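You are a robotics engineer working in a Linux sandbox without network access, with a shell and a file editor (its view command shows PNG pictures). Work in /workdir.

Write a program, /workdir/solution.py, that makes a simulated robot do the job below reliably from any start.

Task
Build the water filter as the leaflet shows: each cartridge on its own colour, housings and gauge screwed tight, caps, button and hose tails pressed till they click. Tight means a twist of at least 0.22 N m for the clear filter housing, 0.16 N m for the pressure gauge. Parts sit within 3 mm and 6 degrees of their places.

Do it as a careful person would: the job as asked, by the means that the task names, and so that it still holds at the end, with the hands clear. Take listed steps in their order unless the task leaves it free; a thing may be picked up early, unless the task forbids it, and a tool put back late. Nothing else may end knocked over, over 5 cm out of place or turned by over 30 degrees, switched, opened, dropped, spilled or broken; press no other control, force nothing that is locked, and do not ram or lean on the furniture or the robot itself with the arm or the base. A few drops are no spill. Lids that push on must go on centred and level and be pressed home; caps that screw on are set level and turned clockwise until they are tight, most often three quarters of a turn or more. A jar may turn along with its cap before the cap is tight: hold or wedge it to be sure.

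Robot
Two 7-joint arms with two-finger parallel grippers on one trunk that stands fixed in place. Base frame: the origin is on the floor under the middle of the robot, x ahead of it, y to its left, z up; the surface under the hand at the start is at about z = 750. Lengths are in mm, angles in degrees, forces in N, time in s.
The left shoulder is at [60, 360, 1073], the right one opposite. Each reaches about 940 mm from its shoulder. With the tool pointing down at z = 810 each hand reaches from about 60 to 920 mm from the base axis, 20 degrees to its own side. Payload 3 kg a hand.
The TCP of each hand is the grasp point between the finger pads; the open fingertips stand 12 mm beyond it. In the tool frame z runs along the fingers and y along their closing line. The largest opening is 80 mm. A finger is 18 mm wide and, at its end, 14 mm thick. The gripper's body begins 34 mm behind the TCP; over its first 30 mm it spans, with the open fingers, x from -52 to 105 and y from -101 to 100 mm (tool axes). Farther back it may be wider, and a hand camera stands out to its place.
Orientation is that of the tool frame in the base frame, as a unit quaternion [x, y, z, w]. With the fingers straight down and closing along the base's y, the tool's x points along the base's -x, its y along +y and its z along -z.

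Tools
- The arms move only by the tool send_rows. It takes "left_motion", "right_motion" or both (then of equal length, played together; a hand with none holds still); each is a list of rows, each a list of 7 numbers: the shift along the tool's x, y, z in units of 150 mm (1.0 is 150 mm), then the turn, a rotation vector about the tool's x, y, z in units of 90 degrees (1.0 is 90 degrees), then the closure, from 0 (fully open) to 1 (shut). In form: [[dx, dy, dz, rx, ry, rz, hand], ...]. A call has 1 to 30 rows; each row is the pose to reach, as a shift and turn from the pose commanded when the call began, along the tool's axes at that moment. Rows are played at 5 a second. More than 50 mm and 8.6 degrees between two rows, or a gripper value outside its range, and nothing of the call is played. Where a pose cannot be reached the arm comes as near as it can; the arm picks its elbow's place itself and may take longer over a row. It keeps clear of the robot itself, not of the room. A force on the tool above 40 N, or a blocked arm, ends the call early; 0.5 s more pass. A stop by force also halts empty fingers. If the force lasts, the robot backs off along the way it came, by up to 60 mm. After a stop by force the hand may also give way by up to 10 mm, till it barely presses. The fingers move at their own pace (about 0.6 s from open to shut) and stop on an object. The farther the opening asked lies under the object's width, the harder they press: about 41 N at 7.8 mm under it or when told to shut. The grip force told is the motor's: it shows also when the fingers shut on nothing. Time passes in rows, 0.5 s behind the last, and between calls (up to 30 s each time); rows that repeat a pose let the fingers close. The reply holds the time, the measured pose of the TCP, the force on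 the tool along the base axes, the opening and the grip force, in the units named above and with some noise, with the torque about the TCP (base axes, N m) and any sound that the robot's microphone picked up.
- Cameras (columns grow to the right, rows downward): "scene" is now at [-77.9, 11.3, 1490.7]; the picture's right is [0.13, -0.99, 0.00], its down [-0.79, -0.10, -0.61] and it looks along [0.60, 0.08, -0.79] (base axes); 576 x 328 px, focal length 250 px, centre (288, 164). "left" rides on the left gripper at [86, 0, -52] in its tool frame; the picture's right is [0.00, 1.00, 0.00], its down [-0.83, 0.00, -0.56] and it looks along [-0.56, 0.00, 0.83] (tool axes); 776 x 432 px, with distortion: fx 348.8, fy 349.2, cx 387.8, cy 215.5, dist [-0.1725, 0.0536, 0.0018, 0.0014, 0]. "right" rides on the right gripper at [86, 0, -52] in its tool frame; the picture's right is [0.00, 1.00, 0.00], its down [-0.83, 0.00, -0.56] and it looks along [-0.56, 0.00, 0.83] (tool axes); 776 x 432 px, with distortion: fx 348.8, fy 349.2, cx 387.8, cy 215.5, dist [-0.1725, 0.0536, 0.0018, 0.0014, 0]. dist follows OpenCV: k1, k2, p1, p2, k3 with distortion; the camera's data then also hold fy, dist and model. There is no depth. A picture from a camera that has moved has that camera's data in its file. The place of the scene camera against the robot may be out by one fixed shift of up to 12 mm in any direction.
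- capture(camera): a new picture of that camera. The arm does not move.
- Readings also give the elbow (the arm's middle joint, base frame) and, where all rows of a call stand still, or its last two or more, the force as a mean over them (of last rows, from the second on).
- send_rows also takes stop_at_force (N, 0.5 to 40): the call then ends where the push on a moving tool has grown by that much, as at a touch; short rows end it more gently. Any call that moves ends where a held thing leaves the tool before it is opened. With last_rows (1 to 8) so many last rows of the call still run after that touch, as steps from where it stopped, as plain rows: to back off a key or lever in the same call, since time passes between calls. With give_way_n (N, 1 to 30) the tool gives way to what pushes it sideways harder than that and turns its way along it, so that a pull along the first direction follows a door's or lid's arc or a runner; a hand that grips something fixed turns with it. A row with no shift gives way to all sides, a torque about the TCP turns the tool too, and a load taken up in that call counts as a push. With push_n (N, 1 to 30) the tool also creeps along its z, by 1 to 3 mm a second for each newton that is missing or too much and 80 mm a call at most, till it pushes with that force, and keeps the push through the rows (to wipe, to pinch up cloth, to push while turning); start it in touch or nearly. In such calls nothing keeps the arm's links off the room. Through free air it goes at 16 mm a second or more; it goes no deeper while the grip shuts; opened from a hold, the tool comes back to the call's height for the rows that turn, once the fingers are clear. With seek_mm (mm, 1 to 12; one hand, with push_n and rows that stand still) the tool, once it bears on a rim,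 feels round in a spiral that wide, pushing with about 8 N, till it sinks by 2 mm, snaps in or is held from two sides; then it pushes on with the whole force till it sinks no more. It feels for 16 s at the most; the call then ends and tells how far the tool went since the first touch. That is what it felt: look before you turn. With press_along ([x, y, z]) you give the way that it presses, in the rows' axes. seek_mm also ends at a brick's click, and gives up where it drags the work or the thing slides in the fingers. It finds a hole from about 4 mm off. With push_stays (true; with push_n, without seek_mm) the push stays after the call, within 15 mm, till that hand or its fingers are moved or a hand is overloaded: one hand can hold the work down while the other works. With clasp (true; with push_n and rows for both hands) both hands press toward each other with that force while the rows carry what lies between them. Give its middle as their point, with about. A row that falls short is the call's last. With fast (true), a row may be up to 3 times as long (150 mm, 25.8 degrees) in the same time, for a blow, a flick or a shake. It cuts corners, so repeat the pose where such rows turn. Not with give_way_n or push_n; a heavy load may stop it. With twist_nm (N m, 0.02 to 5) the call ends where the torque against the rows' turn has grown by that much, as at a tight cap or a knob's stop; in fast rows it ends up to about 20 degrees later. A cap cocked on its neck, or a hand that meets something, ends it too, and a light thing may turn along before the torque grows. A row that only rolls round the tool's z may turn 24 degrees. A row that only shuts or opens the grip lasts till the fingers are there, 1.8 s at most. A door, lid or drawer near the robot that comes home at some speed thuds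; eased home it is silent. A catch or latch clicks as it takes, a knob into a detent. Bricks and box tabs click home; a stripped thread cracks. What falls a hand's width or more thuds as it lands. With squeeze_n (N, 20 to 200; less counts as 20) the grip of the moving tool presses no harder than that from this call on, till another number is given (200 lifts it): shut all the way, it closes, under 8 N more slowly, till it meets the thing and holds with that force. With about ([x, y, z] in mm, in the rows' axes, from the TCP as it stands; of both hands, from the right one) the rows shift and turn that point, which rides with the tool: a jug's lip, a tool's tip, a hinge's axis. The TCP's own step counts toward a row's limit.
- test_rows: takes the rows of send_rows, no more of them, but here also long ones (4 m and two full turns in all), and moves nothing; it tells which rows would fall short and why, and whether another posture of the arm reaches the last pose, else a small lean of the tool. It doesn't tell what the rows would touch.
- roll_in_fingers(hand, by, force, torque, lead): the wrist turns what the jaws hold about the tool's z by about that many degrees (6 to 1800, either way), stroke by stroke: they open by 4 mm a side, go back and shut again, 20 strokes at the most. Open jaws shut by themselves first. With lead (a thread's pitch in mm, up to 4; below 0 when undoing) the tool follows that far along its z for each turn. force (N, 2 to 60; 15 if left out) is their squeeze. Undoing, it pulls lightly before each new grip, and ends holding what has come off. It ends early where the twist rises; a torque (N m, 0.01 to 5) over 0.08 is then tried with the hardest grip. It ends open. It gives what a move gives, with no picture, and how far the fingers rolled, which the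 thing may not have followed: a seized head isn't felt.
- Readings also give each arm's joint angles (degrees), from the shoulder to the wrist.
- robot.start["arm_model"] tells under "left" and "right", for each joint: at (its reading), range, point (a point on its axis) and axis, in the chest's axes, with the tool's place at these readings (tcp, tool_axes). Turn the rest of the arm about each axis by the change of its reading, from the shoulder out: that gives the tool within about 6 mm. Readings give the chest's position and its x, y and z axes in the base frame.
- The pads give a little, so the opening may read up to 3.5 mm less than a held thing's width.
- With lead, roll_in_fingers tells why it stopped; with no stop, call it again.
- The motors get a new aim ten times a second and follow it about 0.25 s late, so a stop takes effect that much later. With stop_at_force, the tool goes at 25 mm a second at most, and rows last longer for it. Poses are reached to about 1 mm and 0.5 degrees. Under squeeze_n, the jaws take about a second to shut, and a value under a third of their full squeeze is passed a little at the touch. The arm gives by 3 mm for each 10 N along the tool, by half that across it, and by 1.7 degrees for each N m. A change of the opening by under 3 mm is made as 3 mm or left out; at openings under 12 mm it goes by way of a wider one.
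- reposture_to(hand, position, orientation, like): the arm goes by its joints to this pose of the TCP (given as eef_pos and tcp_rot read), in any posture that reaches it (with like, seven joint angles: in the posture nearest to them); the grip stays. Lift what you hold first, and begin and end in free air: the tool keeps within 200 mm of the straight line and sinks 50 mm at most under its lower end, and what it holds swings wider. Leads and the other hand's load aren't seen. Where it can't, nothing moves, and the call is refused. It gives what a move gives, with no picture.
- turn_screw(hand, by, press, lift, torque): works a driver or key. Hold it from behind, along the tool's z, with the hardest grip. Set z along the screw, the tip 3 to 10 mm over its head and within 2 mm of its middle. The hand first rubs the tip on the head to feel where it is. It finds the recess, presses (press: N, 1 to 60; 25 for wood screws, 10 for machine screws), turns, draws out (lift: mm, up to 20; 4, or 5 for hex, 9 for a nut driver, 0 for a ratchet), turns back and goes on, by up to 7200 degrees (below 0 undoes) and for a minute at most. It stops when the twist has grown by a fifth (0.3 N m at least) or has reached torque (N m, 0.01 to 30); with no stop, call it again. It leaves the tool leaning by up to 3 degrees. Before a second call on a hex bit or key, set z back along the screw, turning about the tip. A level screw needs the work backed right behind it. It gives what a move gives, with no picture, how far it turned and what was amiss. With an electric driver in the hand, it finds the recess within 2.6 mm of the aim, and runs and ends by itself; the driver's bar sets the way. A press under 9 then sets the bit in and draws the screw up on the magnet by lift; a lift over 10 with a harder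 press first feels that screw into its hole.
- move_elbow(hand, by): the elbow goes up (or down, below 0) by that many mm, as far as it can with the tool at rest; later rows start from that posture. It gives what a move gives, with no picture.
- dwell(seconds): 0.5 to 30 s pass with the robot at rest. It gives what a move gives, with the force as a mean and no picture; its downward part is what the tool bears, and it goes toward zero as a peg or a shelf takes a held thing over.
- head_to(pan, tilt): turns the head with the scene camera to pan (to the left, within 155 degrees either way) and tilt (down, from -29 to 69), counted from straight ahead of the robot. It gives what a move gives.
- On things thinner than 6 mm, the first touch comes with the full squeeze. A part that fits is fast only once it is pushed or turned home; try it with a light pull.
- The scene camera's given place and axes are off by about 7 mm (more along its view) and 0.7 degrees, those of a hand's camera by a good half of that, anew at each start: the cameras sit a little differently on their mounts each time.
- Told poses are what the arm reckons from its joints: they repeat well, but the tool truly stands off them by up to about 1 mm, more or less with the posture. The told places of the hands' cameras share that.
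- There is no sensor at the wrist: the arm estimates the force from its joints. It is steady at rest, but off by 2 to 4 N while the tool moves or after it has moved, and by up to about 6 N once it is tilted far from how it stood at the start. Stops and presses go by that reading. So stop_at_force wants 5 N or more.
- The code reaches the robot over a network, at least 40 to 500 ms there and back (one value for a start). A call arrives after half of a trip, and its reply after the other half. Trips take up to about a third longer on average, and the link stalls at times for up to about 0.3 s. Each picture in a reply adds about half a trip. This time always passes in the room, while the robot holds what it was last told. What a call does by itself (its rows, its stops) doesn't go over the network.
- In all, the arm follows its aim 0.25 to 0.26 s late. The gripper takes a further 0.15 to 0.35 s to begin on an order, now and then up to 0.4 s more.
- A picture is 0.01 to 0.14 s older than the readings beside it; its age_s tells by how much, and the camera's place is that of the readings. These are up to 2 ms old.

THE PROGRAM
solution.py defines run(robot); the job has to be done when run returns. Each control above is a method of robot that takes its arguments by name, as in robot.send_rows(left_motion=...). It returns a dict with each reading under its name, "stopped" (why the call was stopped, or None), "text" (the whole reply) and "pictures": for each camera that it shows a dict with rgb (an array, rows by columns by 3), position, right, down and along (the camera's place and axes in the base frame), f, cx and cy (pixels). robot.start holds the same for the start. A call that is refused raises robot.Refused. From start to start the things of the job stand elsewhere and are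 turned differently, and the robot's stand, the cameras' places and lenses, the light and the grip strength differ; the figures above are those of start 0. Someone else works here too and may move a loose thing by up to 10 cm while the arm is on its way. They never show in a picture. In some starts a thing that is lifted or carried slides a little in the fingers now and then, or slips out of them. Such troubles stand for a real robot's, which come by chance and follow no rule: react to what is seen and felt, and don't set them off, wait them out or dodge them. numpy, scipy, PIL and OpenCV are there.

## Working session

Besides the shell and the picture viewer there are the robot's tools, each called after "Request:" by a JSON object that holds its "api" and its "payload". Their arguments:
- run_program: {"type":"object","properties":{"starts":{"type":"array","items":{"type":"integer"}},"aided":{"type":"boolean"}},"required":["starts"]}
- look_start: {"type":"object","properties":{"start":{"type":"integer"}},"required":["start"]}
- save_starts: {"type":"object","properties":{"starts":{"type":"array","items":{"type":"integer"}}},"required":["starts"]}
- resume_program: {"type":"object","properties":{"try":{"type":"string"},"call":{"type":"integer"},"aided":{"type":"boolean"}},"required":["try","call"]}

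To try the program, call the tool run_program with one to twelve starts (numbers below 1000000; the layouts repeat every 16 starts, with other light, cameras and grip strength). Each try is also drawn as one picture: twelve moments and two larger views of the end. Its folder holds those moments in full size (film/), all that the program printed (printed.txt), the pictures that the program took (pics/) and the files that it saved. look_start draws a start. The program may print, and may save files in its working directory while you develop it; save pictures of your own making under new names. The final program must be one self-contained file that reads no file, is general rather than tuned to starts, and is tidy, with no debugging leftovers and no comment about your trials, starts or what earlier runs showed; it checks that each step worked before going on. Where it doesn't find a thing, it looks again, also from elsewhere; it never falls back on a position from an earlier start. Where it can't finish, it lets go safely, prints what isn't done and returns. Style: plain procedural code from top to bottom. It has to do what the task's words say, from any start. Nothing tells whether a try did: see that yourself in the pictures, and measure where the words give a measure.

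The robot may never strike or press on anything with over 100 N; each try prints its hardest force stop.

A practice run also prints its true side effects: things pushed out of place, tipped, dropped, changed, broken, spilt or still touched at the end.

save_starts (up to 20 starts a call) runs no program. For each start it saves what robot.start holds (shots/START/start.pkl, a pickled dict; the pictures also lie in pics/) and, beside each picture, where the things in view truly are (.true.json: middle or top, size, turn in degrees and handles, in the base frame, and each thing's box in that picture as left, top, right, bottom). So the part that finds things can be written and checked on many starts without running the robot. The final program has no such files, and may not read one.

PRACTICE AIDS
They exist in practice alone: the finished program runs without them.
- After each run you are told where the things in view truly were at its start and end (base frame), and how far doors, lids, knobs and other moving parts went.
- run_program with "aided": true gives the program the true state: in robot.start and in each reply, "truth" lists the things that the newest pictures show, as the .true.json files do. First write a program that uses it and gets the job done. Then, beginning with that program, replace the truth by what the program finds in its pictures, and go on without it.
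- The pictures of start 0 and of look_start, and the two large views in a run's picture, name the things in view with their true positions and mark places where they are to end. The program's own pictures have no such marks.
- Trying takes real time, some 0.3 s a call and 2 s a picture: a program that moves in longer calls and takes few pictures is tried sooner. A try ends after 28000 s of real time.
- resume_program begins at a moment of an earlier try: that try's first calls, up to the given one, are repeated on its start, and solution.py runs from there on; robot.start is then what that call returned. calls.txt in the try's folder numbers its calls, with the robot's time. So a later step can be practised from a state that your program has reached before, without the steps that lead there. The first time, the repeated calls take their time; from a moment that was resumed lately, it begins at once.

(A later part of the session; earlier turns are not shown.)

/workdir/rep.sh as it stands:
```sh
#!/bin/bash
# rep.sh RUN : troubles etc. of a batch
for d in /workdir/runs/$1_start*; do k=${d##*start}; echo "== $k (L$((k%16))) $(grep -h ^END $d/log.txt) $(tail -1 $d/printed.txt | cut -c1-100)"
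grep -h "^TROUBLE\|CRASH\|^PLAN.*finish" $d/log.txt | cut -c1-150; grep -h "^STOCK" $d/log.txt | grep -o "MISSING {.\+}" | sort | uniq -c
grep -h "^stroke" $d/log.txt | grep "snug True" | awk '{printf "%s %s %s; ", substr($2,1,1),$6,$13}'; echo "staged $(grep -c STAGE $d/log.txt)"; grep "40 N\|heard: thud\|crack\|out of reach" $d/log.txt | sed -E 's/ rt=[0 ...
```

Request:
{"api": "run_program", "payload": {"starts": [275,277,279,282,284], "aided": true}}

```text
start 275: the program ran to its end; ended at 461 s after 118 calls; force stops 0; side effects: none; picture: runs/030_start275/film.png
truly, at the start (base frame, mm): blue filter base middle [528.0, 75.0, 790.0], turned -91.0 degrees; red sealing ring middle [405.0, -297.0, 772.0], turned -90.0 degrees; white sediment cartridge middle [532.0, 251.0, 810.0], turned -88.0 degrees; red sealing ring middle [497.0, -297.0, 772.0], turned -90.0 degrees; black carbon cartridge middle [639.0, 255.0, 810.0], turned -176.0 degrees; red sealing ring middle [589.0, -297.0, 772.0], turned -90.0 degrees; orange resin cartridge middle [413.0, 143.0, 810.0], turned -113.0 degrees; brass hose tail middle [386.0, 26.0, 766.0], turned 116.0 degrees; brass hose tail middle [433.0, 74.0, 766.0], turned 148.0 degrees; yellow air vent button middle [366.0, 201.0, 766.0], turned 100.0 degrees; pressure gauge middle [331.0, -106.0, 764.0], turned -96.0 degrees; green end cap middle [364.0, -193.0, 764.0], turned -124.0 degrees; green end cap middle [419.0, -60.0, 764.0], turned 6.0 degrees; green end cap middle [721.0, -227.0, 757.0], turned 158.0 degrees; clear filter housing middle [371.0, 318.0, 785.0], turned 33.0 degrees; clear filter housing middle [499.0, 378.0, 784.0], turned 82.0 degrees
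truly, at the end (base frame, mm): blue filter base middle [528.0, 75.0, 790.0], turned -91.0 degrees; red sealing ring middle [405.0, -297.0, 772.0], turned -90.0 degrees; white sediment cartridge middle [532.0, 251.0, 810.0], turned -88.0 degrees; red sealing ring middle [497.0, -297.0, 772.0], turned -90.0 degrees; black carbon cartridge middle [639.0, 255.0, 810.0], turned -176.0 degrees; red sealing ring middle [589.0, -297.0, 772.0], turned -90.0 degrees; orange resin cartridge middle [413.0, 143.0, 810.0], turned -113.0 degrees; brass hose tail middle [386.0, 26.0, 766.0], turned 116.0 degrees; brass hose tail middle [433.0, 74.0, 766.0], turned 148.0 degrees; yellow air vent button middle [366.0, 201.0, 766.0], turned 100.0 degrees; pressure gauge middle [331.0, -106.0, 764.0], turned -96.0 degrees; green end cap middle [364.0, -193.0, 764.0], turned -124.0 degrees; green end cap middle [419.0, -60.0, 764.0], turned 6.0 degrees; green end cap middle [721.0, -227.0, 757.0], turned 158.0 degrees; clear filter housing middle [371.0, 318.0, 785.0], turned 33.0 degrees; clear filter housing middle [499.0, 378.0, 784.0], turned 82.0 degrees
The water filter is built.

start 277: the program ran to its end; ended at 764 s after 241 calls; force stops 1, the hardest at 40 N; side effects: none; picture: runs/030_start277/film.png
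truly, at the start (base frame, mm): blue filter base middle [481.0, 51.0, 790.0], turned -78.0 degrees; red sealing ring middle [353.0, -289.0, 772.0], turned -90.0 degrees; white sediment cartridge middle [450.0, 255.0, 810.0], turned 104.0 degrees; red sealing ring middle [445.0, -290.0, 772.0], turned -90.0 degrees; black carbon cartridge middle [565.0, 258.0, 810.0], turned -7.0 degrees; red sealing ring middle [537.0, -290.0, 772.0], turned -90.0 degrees; orange resin cartridge middle [398.0, 268.0, 810.0], turned -13.0 degrees; brass hose tail middle [330.0, 189.0, 766.0], turned -82.0 degrees; brass hose tail middle [333.0, 117.0, 766.0], turned -98.0 degrees; yellow air vent button middle [330.0, -6.0, 766.0], turned 113.0 degrees; pressure gauge middle [380.0, -151.0, 772.0], turned 86.0 degrees; green end cap middle [329.0, -134.0, 764.0], turned -172.0 degrees; green end cap middle [467.0, -149.0, 764.0], turned 166.0 degrees; green end cap middle [597.0, -200.0, 762.0], turned 164.0 degrees; clear filter housing middle [322.0, 340.0, 784.0], turned 12.0 degrees; clear filter housing middle [431.0, 403.0, 783.0], turned 40.0 degrees
truly, at the end (base frame, mm): blue filter base middle [481.0, 51.0, 790.0], turned -78.0 degrees; red sealing ring middle [353.0, -289.0, 772.0], turned -90.0 degrees; white sediment cartridge middle [450.0, 255.0, 810.0], turned 104.0 degrees; red sealing ring middle [445.0, -290.0, 772.0], turned -90.0 degrees; black carbon cartridge middle [565.0, 259.0, 810.0], turned -7.0 degrees; red sealing ring middle [537.0, -290.0, 772.0], turned -90.0 degrees; orange resin cartridge middle [398.0, 269.0, 810.0], turned -13.0 degrees; brass hose tail middle [330.0, 190.0, 766.0], turned -82.0 degrees; brass hose tail middle [299.0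, 145.0, 764.0], turned 46.0 degrees; yellow air vent button middle [448.0, 0.0, 796.0], turned 114.0 degrees; pressure gauge middle [380.0, -151.0, 772.0], turned 86.0 degrees; green end cap middle [329.0, -134.0, 764.0], turned -172.0 degrees; green end cap middle [467.0, -149.0, 764.0], turned 166.0 degrees; green end cap middle [597.0, -200.0, 762.0], turned 164.0 degrees; clear filter housing middle [322.0, 340.0, 784.0], turned 12.0 degrees; clear filter housing middle [431.0, 403.0, 783.0], turned 40.0 degrees
Trying again because the fingers did not get the tail.
Trying again because the fingers did not get the tail.
Trying again because the fingers did not get the tail.
Trying again because the fingers did not get the tail.
Trying again because the fingers did not get the tail.
Trying again because the fingers did not get the tail.
Trying again because the fingers did not get the tail.
Trying again because the fingers did not get the tail.
Trying again because the fingers did not get the tail.
Trying again because the fingers did not get the tail.
Trying again because the fingers did not get the tail.
Trying again because the fingers did not get the tail.
Trying again because the fingers did not get the tail.
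Stopped because the fingers did not get the tail. Not done: tail (in), tail (out), gauge (gauge), ring (white), ring (black), ring (orange), white (white), black (black), orange (orange), cap (white), cap (black), cap (orange), housing (white), housing (black), housing (orange)

start 279: the program ran to its end; ended at 2237 s after 952 calls; force stops 1, the hardest at 40 N; side effects: none; picture: runs/030_start279/film.png
truly, at the start (base frame, mm): blue filter base middle [530.0, 10.0, 790.0], turned -90.0 degrees; red sealing ring middle [398.0, -300.0, 772.0], turned -90.0 degrees; white sediment cartridge middle [541.0, 197.0, 810.0], turned 154.0 degrees; red sealing ring middle [490.0, -300.0, 772.0], turned -90.0 degrees; black carbon cartridge middle [613.0, 224.0, 810.0], turned -163.0 degrees; red sealing ring middle [582.0, -300.0, 772.0], turned -90.0 degrees; orange resin cartridge middle [503.0, 294.0, 810.0], turned -145.0 degrees; brass hose tail middle [360.0, 256.0, 766.0], turned -177.0 degrees; brass hose tail middle [418.0, 215.0, 766.0], turned -45.0 degrees; yellow air vent button middle [326.0, 83.0, 760.0], turned -84.0 degrees; pressure gauge middle [415.0, -9.0, 772.0], turned 50.0 degrees; green end cap middle [372.0, -96.0, 764.0], turned -49.0 degrees; green end cap middle [508.0, -154.0, 764.0], turned 71.0 degrees; green end cap middle [663.0, -236.0, 757.0], turned 101.0 degrees; clear filter housing middle [396.0, 393.0, 783.0], turned 36.0 degrees; clear filter housing middle [411.0, 79.0, 785.0], turned -152.0 degrees
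truly, at the end (base frame, mm): blue filter base middle [530.0, 10.0, 790.0], turned -89.0 degrees; red sealing ring middle [551.0, 9.0, 790.0], turned 136.0 degrees; white sediment cartridge middle [550.0, 95.0, 856.0], turned 154.0 degrees; red sealing ring middle [550.0, 94.0, 790.0], turned -47.0 degrees; black carbon cartridge middle [551.0, 9.0, 856.0], turned -163.0 degrees; red sealing ring middle [552.0, -75.0, 790.0], turned 95.0 degrees; orange resin cartridge middle [552.0, -76.0, 856.0], turned -144.0 degrees; brass hose tail middle [486.0, 117.0, 806.0], turned -104.0 degrees; brass hose tail middle [488.0, -99.0, 806.0], turned 63.0 degrees; yellow air vent button middle [488.0, -33.0, 796.0], turned -79.0 degrees; pressure gauge middle [487.0, 52.0, 802.0], turned -69.0 degrees; green end cap middle [550.0, 95.0, 909.0], turned -33.0 degrees; green end cap middle [551.0, 9.0, 909.0], turned 72.0 degrees; green end cap middle [552.0, -76.0, 909.0], turned 101.0 degrees; clear filter housing middle [552.0, -75.0, 868.0], turned 88.0 degrees; clear filter housing middle [550.0, 95.0, 868.0], turned 105.0 degrees
Trying again because the fingers did not get the ring.
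Trying again because the fingers did not get the ring.
Trying again because the fingers did not get the ring.
Trying again because the fingers did not get the ring.
Trying again because the fingers did not get the ring.
Trying again because the fingers did not get the ring.
Trying again because the fingers did not get the ring.
Trying again because the fingers did not get the ring.
Trying again because the fingers did not get the ring.
Trying again because the fingers did not get the ring.
The water filter is built.

start 282: the program ran to its end; ended at 617 s after 230 calls; force stops 1, the hardest at 40 N; side effects: filter tail on the floor; picture: runs/030_start282/film.png
truly, at the start (base frame, mm): blue filter base middle [656.0, 37.0, 790.0], turned -92.0 degrees; red sealing ring middle [498.0, -250.0, 772.0], turned -90.0 degrees; white sediment cartridge middle [528.0, 486.0, 766.0], turned 0.0 degrees; red sealing ring middle [590.0, -250.0, 772.0], turned -90.0 degrees; black carbon cartridge middle [730.0, 309.0, 810.0], turned 72.0 degrees; red sealing ring middle [682.0, -250.0, 772.0], turned -90.0 degrees; orange resin cartridge middle [457.0, -14.0, 810.0], turned 32.0 degrees; brass hose tail middle [504.0, 147.0, 766.0], turned -58.0 degrees; brass hose tail middle [432.0, -214.0, 762.0], turned 179.0 degrees; yellow air vent button middle [553.0, 255.0, 766.0], turned 176.0 degrees; pressure gauge middle [467.0, -111.0, 772.0], turned 123.0 degrees; green end cap middle [515.0, 195.0, 764.0], turned -22.0 degrees; green end cap middle [559.0, -142.0, 764.0], turned 92.0 degrees; green end cap middle [746.0, -160.0, 761.0], turned 61.0 degrees; clear filter housing middle [477.0, 357.0, 785.0], turned 6.0 degrees; clear filter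 housing middle [616.0, 339.0, 785.0], turned 16.0 degrees
truly, at the end (base frame, mm): blue filter base middle [656.0, 37.0, 790.0], turned -92.0 degrees; red sealing ring middle [498.0, -250.0, 772.0], turned -90.0 degrees; white sediment cartridge middle [528.0, 486.0, 766.0], turned 0.0 degrees; red sealing ring middle [590.0, -250.0, 772.0], turned -90.0 degrees; black carbon cartridge middle [730.0, 309.0, 810.0], turned 72.0 degrees; red sealing ring middle [682.0, -250.0, 772.0], turned -90.0 degrees; orange resin cartridge middle [457.0, -14.0, 810.0], turned 32.0 degrees; brass hose tail middle [561.0, 204.0, 766.0], turned 14.0 degrees; brass hose tail middle [390.0, -61.0, 8.0], turned 176.0 degrees; yellow air vent button middle [612.0, -4.0, 796.0], turned -80.0 degrees; pressure gauge middle [467.0, -111.0, 772.0], turned 123.0 degrees; green end cap middle [541.0, 230.0, 764.0], turned -6.0 degrees; green end cap middle [559.0, -142.0, 764.0], turned 92.0 degrees; green end cap middle [746.0, -160.0, 761.0], turned 61.0 degrees; clear filter housing middle [477.0, 357.0, 785.0], turned 6.0 degrees; clear filter housing middle [616.0, 339.0, 785.0], turned 16.0 degrees
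truly, parts that move: clothes peg jaw turns from 0 (shut) to 18 (open) degrees: -0 at the start, -0 to -0 on the way, -0 at the end; tumble dryer water tank slides from 0 (shut) to 200 (open) mm: 0 at the start, 0 to 0 on the way, 0 at the end; clothes peg jaw turns from 0 (shut) to 18 (open) degrees: -0 at the start, -0 to -0 on the way, -0 at the end; clothes peg jaw turns from 0 (shut) to 18 (open) degrees: -0 at the start, -0 to -0 on the way, -0 at the end
Trying again because the fingers did not get the tail.
Trying again because the fingers did not get the tail.
Trying again because the fingers did not get the tail.
Trying again because the fingers did not get the tail.
Trying again because the fingers did not get the tail.
Trying again because the fingers did not get the tail.
Trying again because the fingers did not get the tail.
Trying again because the fingers did not get the tail.
Trying again because the fingers did not get the tail.
Trying again because the fingers did not get the tail.
Trying again because the fingers did not get the tail.
Trying again because the fingers did not get the tail.
Trying again because the tail is not where it was.
Stopped because the fingers did not get the tail. Not done: tail (in), tail (out), gauge (gauge), ring (white), ring (black), ring (orange), white (white), black (black), orange (orange), cap (white), cap (black), cap (orange), housing (white), housing (black), housing (orange)

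start 284: the program ran to its end; ended at 1715 s after 655 calls; force stops 3, the hardest at 40 N; side effects: none; picture: runs/030_start284/film.png
truly, at the start (base frame, mm): blue filter base middle [537.0, 19.0, 790.0], turned -89.0 degrees; red sealing ring middle [410.0, -294.0, 772.0], turned -89.0 degrees; white sediment cartridge middle [512.0, 256.0, 810.0], turned -178.0 degrees; red sealing ring middle [502.0, -292.0, 772.0], turned -89.0 degrees; black carbon cartridge middle [632.0, 188.0, 810.0], turned -79.0 degrees; red sealing ring middle [594.0, -290.0, 772.0], turned -89.0 degrees; orange resin cartridge middle [499.0, 206.0, 810.0], turned 1.0 degrees; brass hose tail middle [458.0, 204.0, 766.0], turned -68.0 degrees; brass hose tail middle [417.0, 154.0, 766.0], turned -47.0 degrees; pressure gauge middle [332.0, -220.0, 764.0], turned -3.0 degrees; green end cap middle [367.0, -145.0, 764.0], turned -115.0 degrees; green end cap middle [404.0, -193.0, 764.0], turned 146.0 degrees; green end cap middle [605.0, -178.0, 764.0], turned -165.0 degrees; clear filter housing middle [414.0, 356.0, 784.0], turned -99.0 degrees; clear filter housing middle [367.0, 41.0, 784.0], turned -146.0 degrees; clear filter housing middle [617.0, 276.0, 784.0], turned -78.0 degrees
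truly, at the end (base frame, mm): blue filter base middle [538.0, 16.0, 790.0], turned -90.0 degrees; red sealing ring middle [558.0, -69.0, 790.0], turned -71.0 degrees; white sediment cartridge middle [559.0, 101.0, 856.0], turned -178.0 degrees; red sealing ring middle [558.0, 15.0, 790.0], turned -89.0 degrees; black carbon cartridge middle [558.0, 15.0, 856.0], turned -78.0 degrees; red sealing ring middle [558.0, 100.0, 790.0], turned -90.0 degrees; orange resin cartridge middle [559.0, -70.0, 856.0], turned 0.0 degrees; brass hose tail middle [495.0, -92.0, 806.0], turned -92.0 degrees; brass hose tail middle [495.0, 124.0, 806.0], turned -121.0 degrees; yellow air vent button middle [495.0, -27.0, 796.0], turned -87.0 degrees; pressure gauge middle [495.0, 58.0, 802.0], turned -4.0 degrees; green end cap middle [559.0, -70.0, 909.0], turned -114.0 degrees; clear filter housing middle [559.0, -69.0, 868.0], turned 131.0 degrees; clear filter housing middle [559.0, 16.0, 868.0], turned -95.0 degrees; clear filter housing middle [559.0, 101.0, 868.0], turned 62.0 degrees; clothes peg jaw middle [550.0, -679.0, 860.0], turned to -0.0 degrees (shut 0.0, open 18.0)
truly, parts that move: clothes peg jaw turns from 0 (shut) to 18 (open) degrees: -0 at the start, -0 to -0 on the way, -0 at the end
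Trying again because the button is not where it was.
The water filter is built.
```

```bash
cd /workdir; ls; cat src/dev.py
```

```text
__pycache__
dev0.py
e1.py
e2.py
e2h.py
e3.py
e4.py
e5.py
e6.py
e7.py
e8.py
e9.py
final.sh
ld.py
lg.sh
lint.py
mk.sh
mont.py
ov.py
p1.py
p2.py
p3.py
p4.py
pics
pm.py
pm2.py
rep.sh
runs
shots
sol.py
solution.py
src
src_018
src_020
src_021
src_024
src_026
src_027
src_028
src_029
src_030
st.py
start0
sub.py
t1.py
t10.py
t11.py
t12.py
t13.py
t14.py
t15.py
t16.py
t17.py
t18.py
t19.py
t2.py
t20.py
t21.py
t22.py
t23.py
t24.py
t25.py
t26.py
t27.py
t28.py
t3.py
t30.py
t31.py
t32.py
t33.py
t34.py
t35.py
t36.py
t37.py
t38.py
t39.py
t4.py
t40.py
t41.py
t42.py
t43.py
t44.py
t45.py
t46.py
t47.py
t5.py
t50.py
t51.py
t52.py
t53.py
t54.py
t55.py
t56.py
t57.py
t58.py
t59.py
t6.py
t60.py
t61.py
t62.py
t63.py
t64.py
t65.py
t66.py
t67.py
t68.py
t69.py
t7.py
t8.py
t9.py
v

# ---- development helpers (not in the final file)
import time, pickle, os, traceback
DEV = dict(n=0, log=None, pics=[], t0=time.time(), truth=[], cpu=0)
def say(*a):
    if DEV["log"] is None: DEV["log"] = open("log.txt", "w")
    print(*[np.round(x, 1).tolist() if isinstance(x, np.ndarray) else round(float(x), 2) if isinstance(x, float) else x for x in a], file=DEV["log"], flush=True)
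def trace_call(name, arguments, r):
    DEV["n"] += 1
    if name == "capture":
        h = arguments["camera"]; DEV["truth"] = r.get("truth") or []
        pic = dict(r["pictures"][h]); pic["rgb"] = cv2.imencode(".png", pic["rgb"], [cv2.IMWRITE_PNG_COMPRESSION, 1])[1]
        os.makedirs("cap", exist_ok=True)
        pickle.dump(dict(n=DEV["n"], cam=h, pic=pic, truth=r.get("truth"), r={k: v for k, v in S["reading"].items() if k not in ("pictures", "text", "truth", "arm_model")},
                         S={k: S.get(k) for k in ("things", "base", "fix", "gain", "mount", "leaflet", "fixtures", "gap", "arms", "chest", "step", "lost", "failed")}), open(f"cap/{DEV['n']}.pkl", "wb"))
        say(f"#{DEV['n']} capture {h}"); return
    extra = [l for l in r["text"].split("\n") if not l.startswith(("left_", "right_", "clock", "chest", "head", "right joints", "left joints", "stops so far", "stopped in row"))]
    hs = [h for h in HANDS if arguments.get("hand") == h or h + "_motion" in arguments]
    opt = {k: v for k, v in arguments.items() if k not in ("left_motion", "right_motion", "hand", "position", "orientation", "like")}
    s = f"#{DEV['n']} {name[:3]} t={r.get('clock')} rt={time.time()-DEV['t0']:.0f} " + " ".join(f"{k[:5]}={v}" for k, v in opt.items())
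    for h in hs:
        if h + "_eef_pos" in r: s += f" {h[0].upper()}{len(arguments.get(h+'_motion',''))} {r[h+'_eef_pos']} F{r[h+'_force']} T{r[h+'_ft_torque'][2]} o{r[h+'_opening']} q3={r[h+'_joint angles'][2]:.0f} q7={r[h+'_joint angles'][6]:.0f}"
    say(s.replace(", ", " "), "STOP " + r["stopped"].replace("the commanded pose", "cp").replace("the force on the tool", "F").replace(" (the readings are from after the stop)", "").replace("stopped in ", "")[:110] if r["stopped"] else "", *extra)
TRUE_NAMES = {"base": "filter base", "ring": "sealing ring", "white": "white sed", "black": "black carbon", "orange": "orange resin", "tail": "hose tail", "button": "button", "gauge": "gauge", "cap": "end cap", "housing": "housing"}
def true_error(thing):
    c = [t for t in DEV["truth"] if TRUE_NAMES.get(thing["kind"], "?") in t["name"]]
    if not c: return ""
    m = thing["p"] + thing["rot"][:, 2] * {"base": 33, "gauge": 14.5, "cap": 7, "button": 8.5}.get(thing["kind"], height_of(thing["kind"]) / 2)
    t = min(c, key=lambda t: np.linalg.norm(m - t["centre"]))
    return f"ERR{(m - t['centre']).round(1).tolist()} tilt {tilt_of(thing):.0f}/{t.get('tilt')}".replace(", ", " ")
def note_fit(thing, before, tries):
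    say("  fit", thing["kind"], thing["on"] or "", f"{thing['score']:.2f}/{thing['evidence']:.0f}", "moved", thing["p"] - before[0], f"{angle_between(thing['rot'][:,2], before[1][:,2]):.1f}d",
        *([f"{t['evidence']:.0f}" for t in tries] if len(tries) > 1 else []), true_error(thing))
def note_stock():
    say("STOCK", "; ".join(f"{t['kind']}{middle(t).round().astype(int).tolist()}t{tilt_of(t):.0f}s{t.get('score',0):.2f}".replace(", ", " ") for t in S["things"] if not t["on"] and t["kind"] != "pin"),
        "MISSING", {k: n - len(things_of(k)) for k, n in WANTED.items() if n != len(things_of(k))})
def note_height(part):
    say("  height", part["kind"], foot_height(part), "aside", part["p"] - seat_line()[0] - seat_line()[1] * foot_height(part), "clicked", S["clicked"])
def note_plan(plan):
    kind, place = S["step"]
    say(f"PLAN #{DEV['n']} t={S['reading']['clock']} {kind}>{place}:", plan["hand"], plan["use"], plan["part"]["kind"], middle(plan["part"]).round(), f"tilt {tilt_of(plan['part']):.0f} cost {plan['cost']:.0f}", "mount" if plan["mount"] else "STAGE")
def note_trouble(error):
    say(f"TROUBLE #{DEV['n']}", error)
_run = run
ONLY = {}
HANG = ()
_let_go = let_go
def let_go(hand):
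    if DEV.get("hang") and held(hand)["kind"] == "ring" and S["step"][0] == "ring" and seat_taken():
        DEV["hang"] += 1; p, rot = aimed_pose(hand)
        move(hand, p + UP * 2.5, rot); move(hand, p + UP * 2.5 + rot @ heading(DEV["hang"] * 100.0) * (3.0 + DEV["hang"] % 3), rot); say("HANG")
    _let_go(hand)
def run(robot):
    cv2.setNumThreads(1)
    pickle.dump({k: v for k, v in robot.start.items() if k not in ("text", "pictures")}, open("start.pkl", "wb"))
    k = int(os.getcwd().split("start")[-1].split("_")[0]) if "start" in os.getcwd() else -1
    DEV["hang"] = int(k in HANG)
    if k in ONLY: STEPS[:] = [s for s in STEPS if any(s[0] == w or (w == "cart" and s[0] in COLOURS) for w in ONLY[k].split())]
    try: _run(robot)
    except Exception: say("CRASH", traceback.format_exc()); print("CRASH")
    if "room" in S: pickle.dump({k: S[k] for k in ("room", "floor")}, open("maps.pkl", "wb"))
    say("END", S["reading"]["clock"], "cpu", time.process_time())
LEAN = {277: 20, 279: 11, 282: 20}
PROBE = (275,)
def start_number(): return int(os.getcwd().split("start")[-1].split("_")[0]) if "start" in os.getcwd() else -1
_leaned, _best_grasp, _set_down, _install = leaned, best_grasp, set_down, install
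def leaned(part, ways):
    least = LEAN.get(start_number(), -1) if not part.get("tested") else -1
    return [way for way in _leaned(part, ways) if angle_between(way[5][:, 2], -UP) > least]
def best_grasp(part, afterwards, leaning=False):
    if start_number() in LEAN and not part.get("tested") and not leaning:
        plan = _best_grasp(part, {}, True)
        if plan and plan["cost"] < BLOCKED: return dict(plan, cost=plan["cost"] / 100)
    return _best_grasp(part, afterwards, leaning)
def set_down(hand, for_both=False):
    held(hand)["tested"] = True; _set_down(hand, for_both)
def install(kind):
    if start_number() not in PROBE: return _install(kind)
    if kind != "button": return
    for xy in [(343, 464), (371, 400), (300, 470), (280, 530), (260, 440), (340, -460), (370, -410), (290, -500), (850, 420), (860, -330), (900, 480)]:
        for k, tilt, b in (("cap", 0, 0), ("tail", 100, 70)):
            part = resting(k, np.array(xy, float), tilt, b, S["floor"][cell_of(np.array(xy, float))]); part["p"][2] += 4
            plan = best_grasp(part, {}); h = plan["hand"]
            say("PROBE", xy, k, h, plan["use"], plan["leaning"], plan["cost"], plan["rot"][:, 2] * 100)
            if plan["cost"] >= BLOCKED: continue
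            try:
                park(OTHER[h]); S["gap"][h] = plan["gap"]; travel(h, plan["p"] - plan["rot"][:, 2] * HOVER, plan["rot"])
                feel_to(h, plan["p"], plan["rot"]); say("PROBE arrived", arrived(h, plan["p"], plan["rot"]))
                p, rot = aimed_pose(h); pull_free(h, line((p, rot), (p + UP * 20, rot), 5))
                travel(h, np.array([480, 250 * SIDE[h], 1000]), DOWN)
            except Trouble as e: say("PROBE TROUBLE", e)
```

```bash
cd /workdir; ./rep.sh 030; grep PROBE runs/030_start275/log.txt; wc -l src/*.py
```

```text
== 275 (L3) END 460.4 cpu 137.31 The water filter is built.
staged 0
== 277 (L5) END 763.7 cpu 176.98 Stopped because the fingers did not get the tail. Not done: tail (in), tail (out), gauge (gauge), ri
TROUBLE #67 the fingers did not get the tail
TROUBLE #79 the fingers did not get the tail
TROUBLE #91 the fingers did not get the tail
TROUBLE #105 the fingers did not get the tail
TROUBLE #118 the fingers did not get the tail
TROUBLE #130 the fingers did not get the tail
TROUBLE #142 the fingers did not get the tail
TROUBLE #154 the fingers did not get the tail
TROUBLE #168 the fingers did not get the tail
TROUBLE #181 the fingers did not get the tail
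TROUBLE #195 the fingers did not get the tail
TROUBLE #210 the fingers did not get the tail
TROUBLE #225 the fingers did not get the tail
TROUBLE #240 the fingers did not get the tail
staged 15
#116 sen t=337.2 squee=200 L1 [351.5 87.7 787.0]  STOP row 1 (left hand): F passed its limit at 40 N; cp is now the measured one
== 279 (L7) END 2236.5 cpu 289.57 The water filter is built.
TROUBLE #257 the fingers did not get the ring
TROUBLE #284 the fingers did not get the ring
TROUBLE #297 the fingers did not get the ring
TROUBLE #322 the fingers did not get the ring
TROUBLE #341 the fingers did not get the ring
TROUBLE #360 the fingers did not get the ring
TROUBLE #379 the fingers did not get the ring
TROUBLE #399 the fingers did not get the ring
TROUBLE #419 the fingers did not get the ring
TROUBLE #433 the fingers did not get the ring
g 1467.99 0.49; h 1119.85 0.54; h 1120.85 0.45; h 1119.15 0.57; staged 27
#63 sen t=169.3  R26 [339.6 247.6 950.3]   right hand out of reach,approached as far as the arm can: row 21 (row 21: the arm would
#397 sen t=1003.2 squee=20 R1 [424.2 -293.7 787.5]  STOP row 1 (right hand): F passed its limit at 40 N; cp is now the measured on
== 282 (L10) END 616.3 cpu 181.21 Stopped because the fingers did not get the tail. Not done: tail (in), tail (out), gauge (gauge), ri
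TROUBLE #69 the fingers did not get the tail
TROUBLE #81 the fingers did not get the tail
TROUBLE #93 the fingers did not get the tail
TROUBLE #105 the fingers did not get the tail
TROUBLE #118 the fingers did not get the tail
TROUBLE #132 the fingers did not get the tail
TROUBLE #144 the fingers did not get the tail
TROUBLE #156 the fingers did not get the tail
TROUBLE #168 the fingers did not get the tail
TROUBLE #180 the fingers did not get the tail
TROUBLE #192 the fingers did not get the tail
TROUBLE #205 the fingers did not get the tail
TROUBLE #216 the tail is not where it was
TROUBLE #229 the fingers did not get the tail
      8 MISSING {'tail': 1}
staged 15
#118 sen t=309.9 squee=200 R1 [422.4 -213.2 776.1]   heard: thud,thud
#130 sen t=345.4 squee=200 L1 [519.0 185.0 784.7]  STOP row 1 (left hand): F passed its limit at 40 N; cp is now the measured one
== 284 (L12) END 1714.7 cpu 191.1 The water filter is built.
TROUBLE #41 the button is not where it was
g 1463.07 0.41; h 1120.77 0.74; h 1121.35 0.57; h 1120.99 0.51; staged 4
#113 sen t=341.1 push_=27 L5 [491.2 125.2 816.0]  STOP row 5 (left hand): F passed its limit at 40 N; cp is now the measured one h
#262 sen t=727.9 squee=20 R1 [595.0 -265.6 785.2]  STOP row 1 (right hand): F passed its limit at 40 N; cp is now the measured one
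#295 sen t=803.9 squee=20 R1 [431.3 -281.4 784.7]  STOP row 1 (right hand): F passed its limit at 40 N; cp is now the measured one
PROBE (343, 464) cap left other True 23.09 [-6.3, -23.4, -97.0]
PROBE arrived True
PROBE (343, 464) tail left other True 25.61 [-8.3, -22.7, -97.0]
PROBE arrived True
PROBE (371, 400) cap left other True 125.22 [-21.0, -12.1, -97.0]
PROBE (371, 400) tail left other True 37.44 [11.3, -29.5, -94.9]
PROBE arrived True
PROBE (300, 470) cap left other True 24.98 [-12.1, -21.0, -97.0]
PROBE arrived True
PROBE (300, 470) tail left other True 27.64 [-27.6, -15.3, -94.9]
PROBE arrived True
PROBE (280, 530) cap left other True 22.16 [-23.4, -6.3, -97.0]
PROBE arrived True
PROBE (280, 530) tail left other True 24.13 [-8.3, -22.7, -97.0]
PROBE arrived True
PROBE (260, 440) cap left other True 39.17 [-45.3, 12.2, -88.3]
PROBE arrived True
PROBE (260, 440) tail left other True 42.83 [-16.1, -44.1, -88.3]
PROBE arrived True
PROBE (340, -460) cap right other True 20.95 [-24.2, 0.0, -97.0]
PROBE arrived True
PROBE (340, -460) tail right other True 19.28 [-19.1, 7.4, -97.9]
PROBE arrived True
PROBE (370, -410) cap right other True 18.34 [-24.2, 0.0, -97.0]
PROBE arrived True
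PROBE (370, -410) tail right other True 17.75 [-19.1, 7.4, -97.9]
PROBE arrived True
PROBE (290, -500) cap right other True 23.12 [-23.4, 6.3, -97.0]
PROBE arrived True
PROBE (290, -500) tail right other True 22.51 [-19.1, 7.4, -97.9]
PROBE arrived True
PROBE (850, 420) cap left end False 5.88 [0.0, 0.0, -100.0]
PROBE arrived True
PROBE (850, 420) tail left other False 4.1 [0.0, 0.0, -100.0]
PROBE arrived True
PROBE (860, -330) cap left other True inf [46.9, 0.0, -88.3]
PROBE (860, -330) tail left other True inf [46.6, 34.3, -81.6]
PROBE (900, 480) cap left other True 28.6 [46.9, 0.0, -88.3]
PROBE arrived True
PROBE (900, 480) tail left other True 25.9 [26.2, 16.6, -95.1]
PROBE arrived True
    68 src/a_head.py
    63 src/b_kin.py
   132 src/c_move.py
   160 src/d_cam.py
    91 src/dev.py
   157 src/e_model.py
   152 src/f_fit.py
   186 src/g_find.py
   158 src/h_clear.py
   208 src/i_look.py
   287 src/j_take.py
   278 src/k_mount.py
   109 src/l_run.py
  2049 total
```

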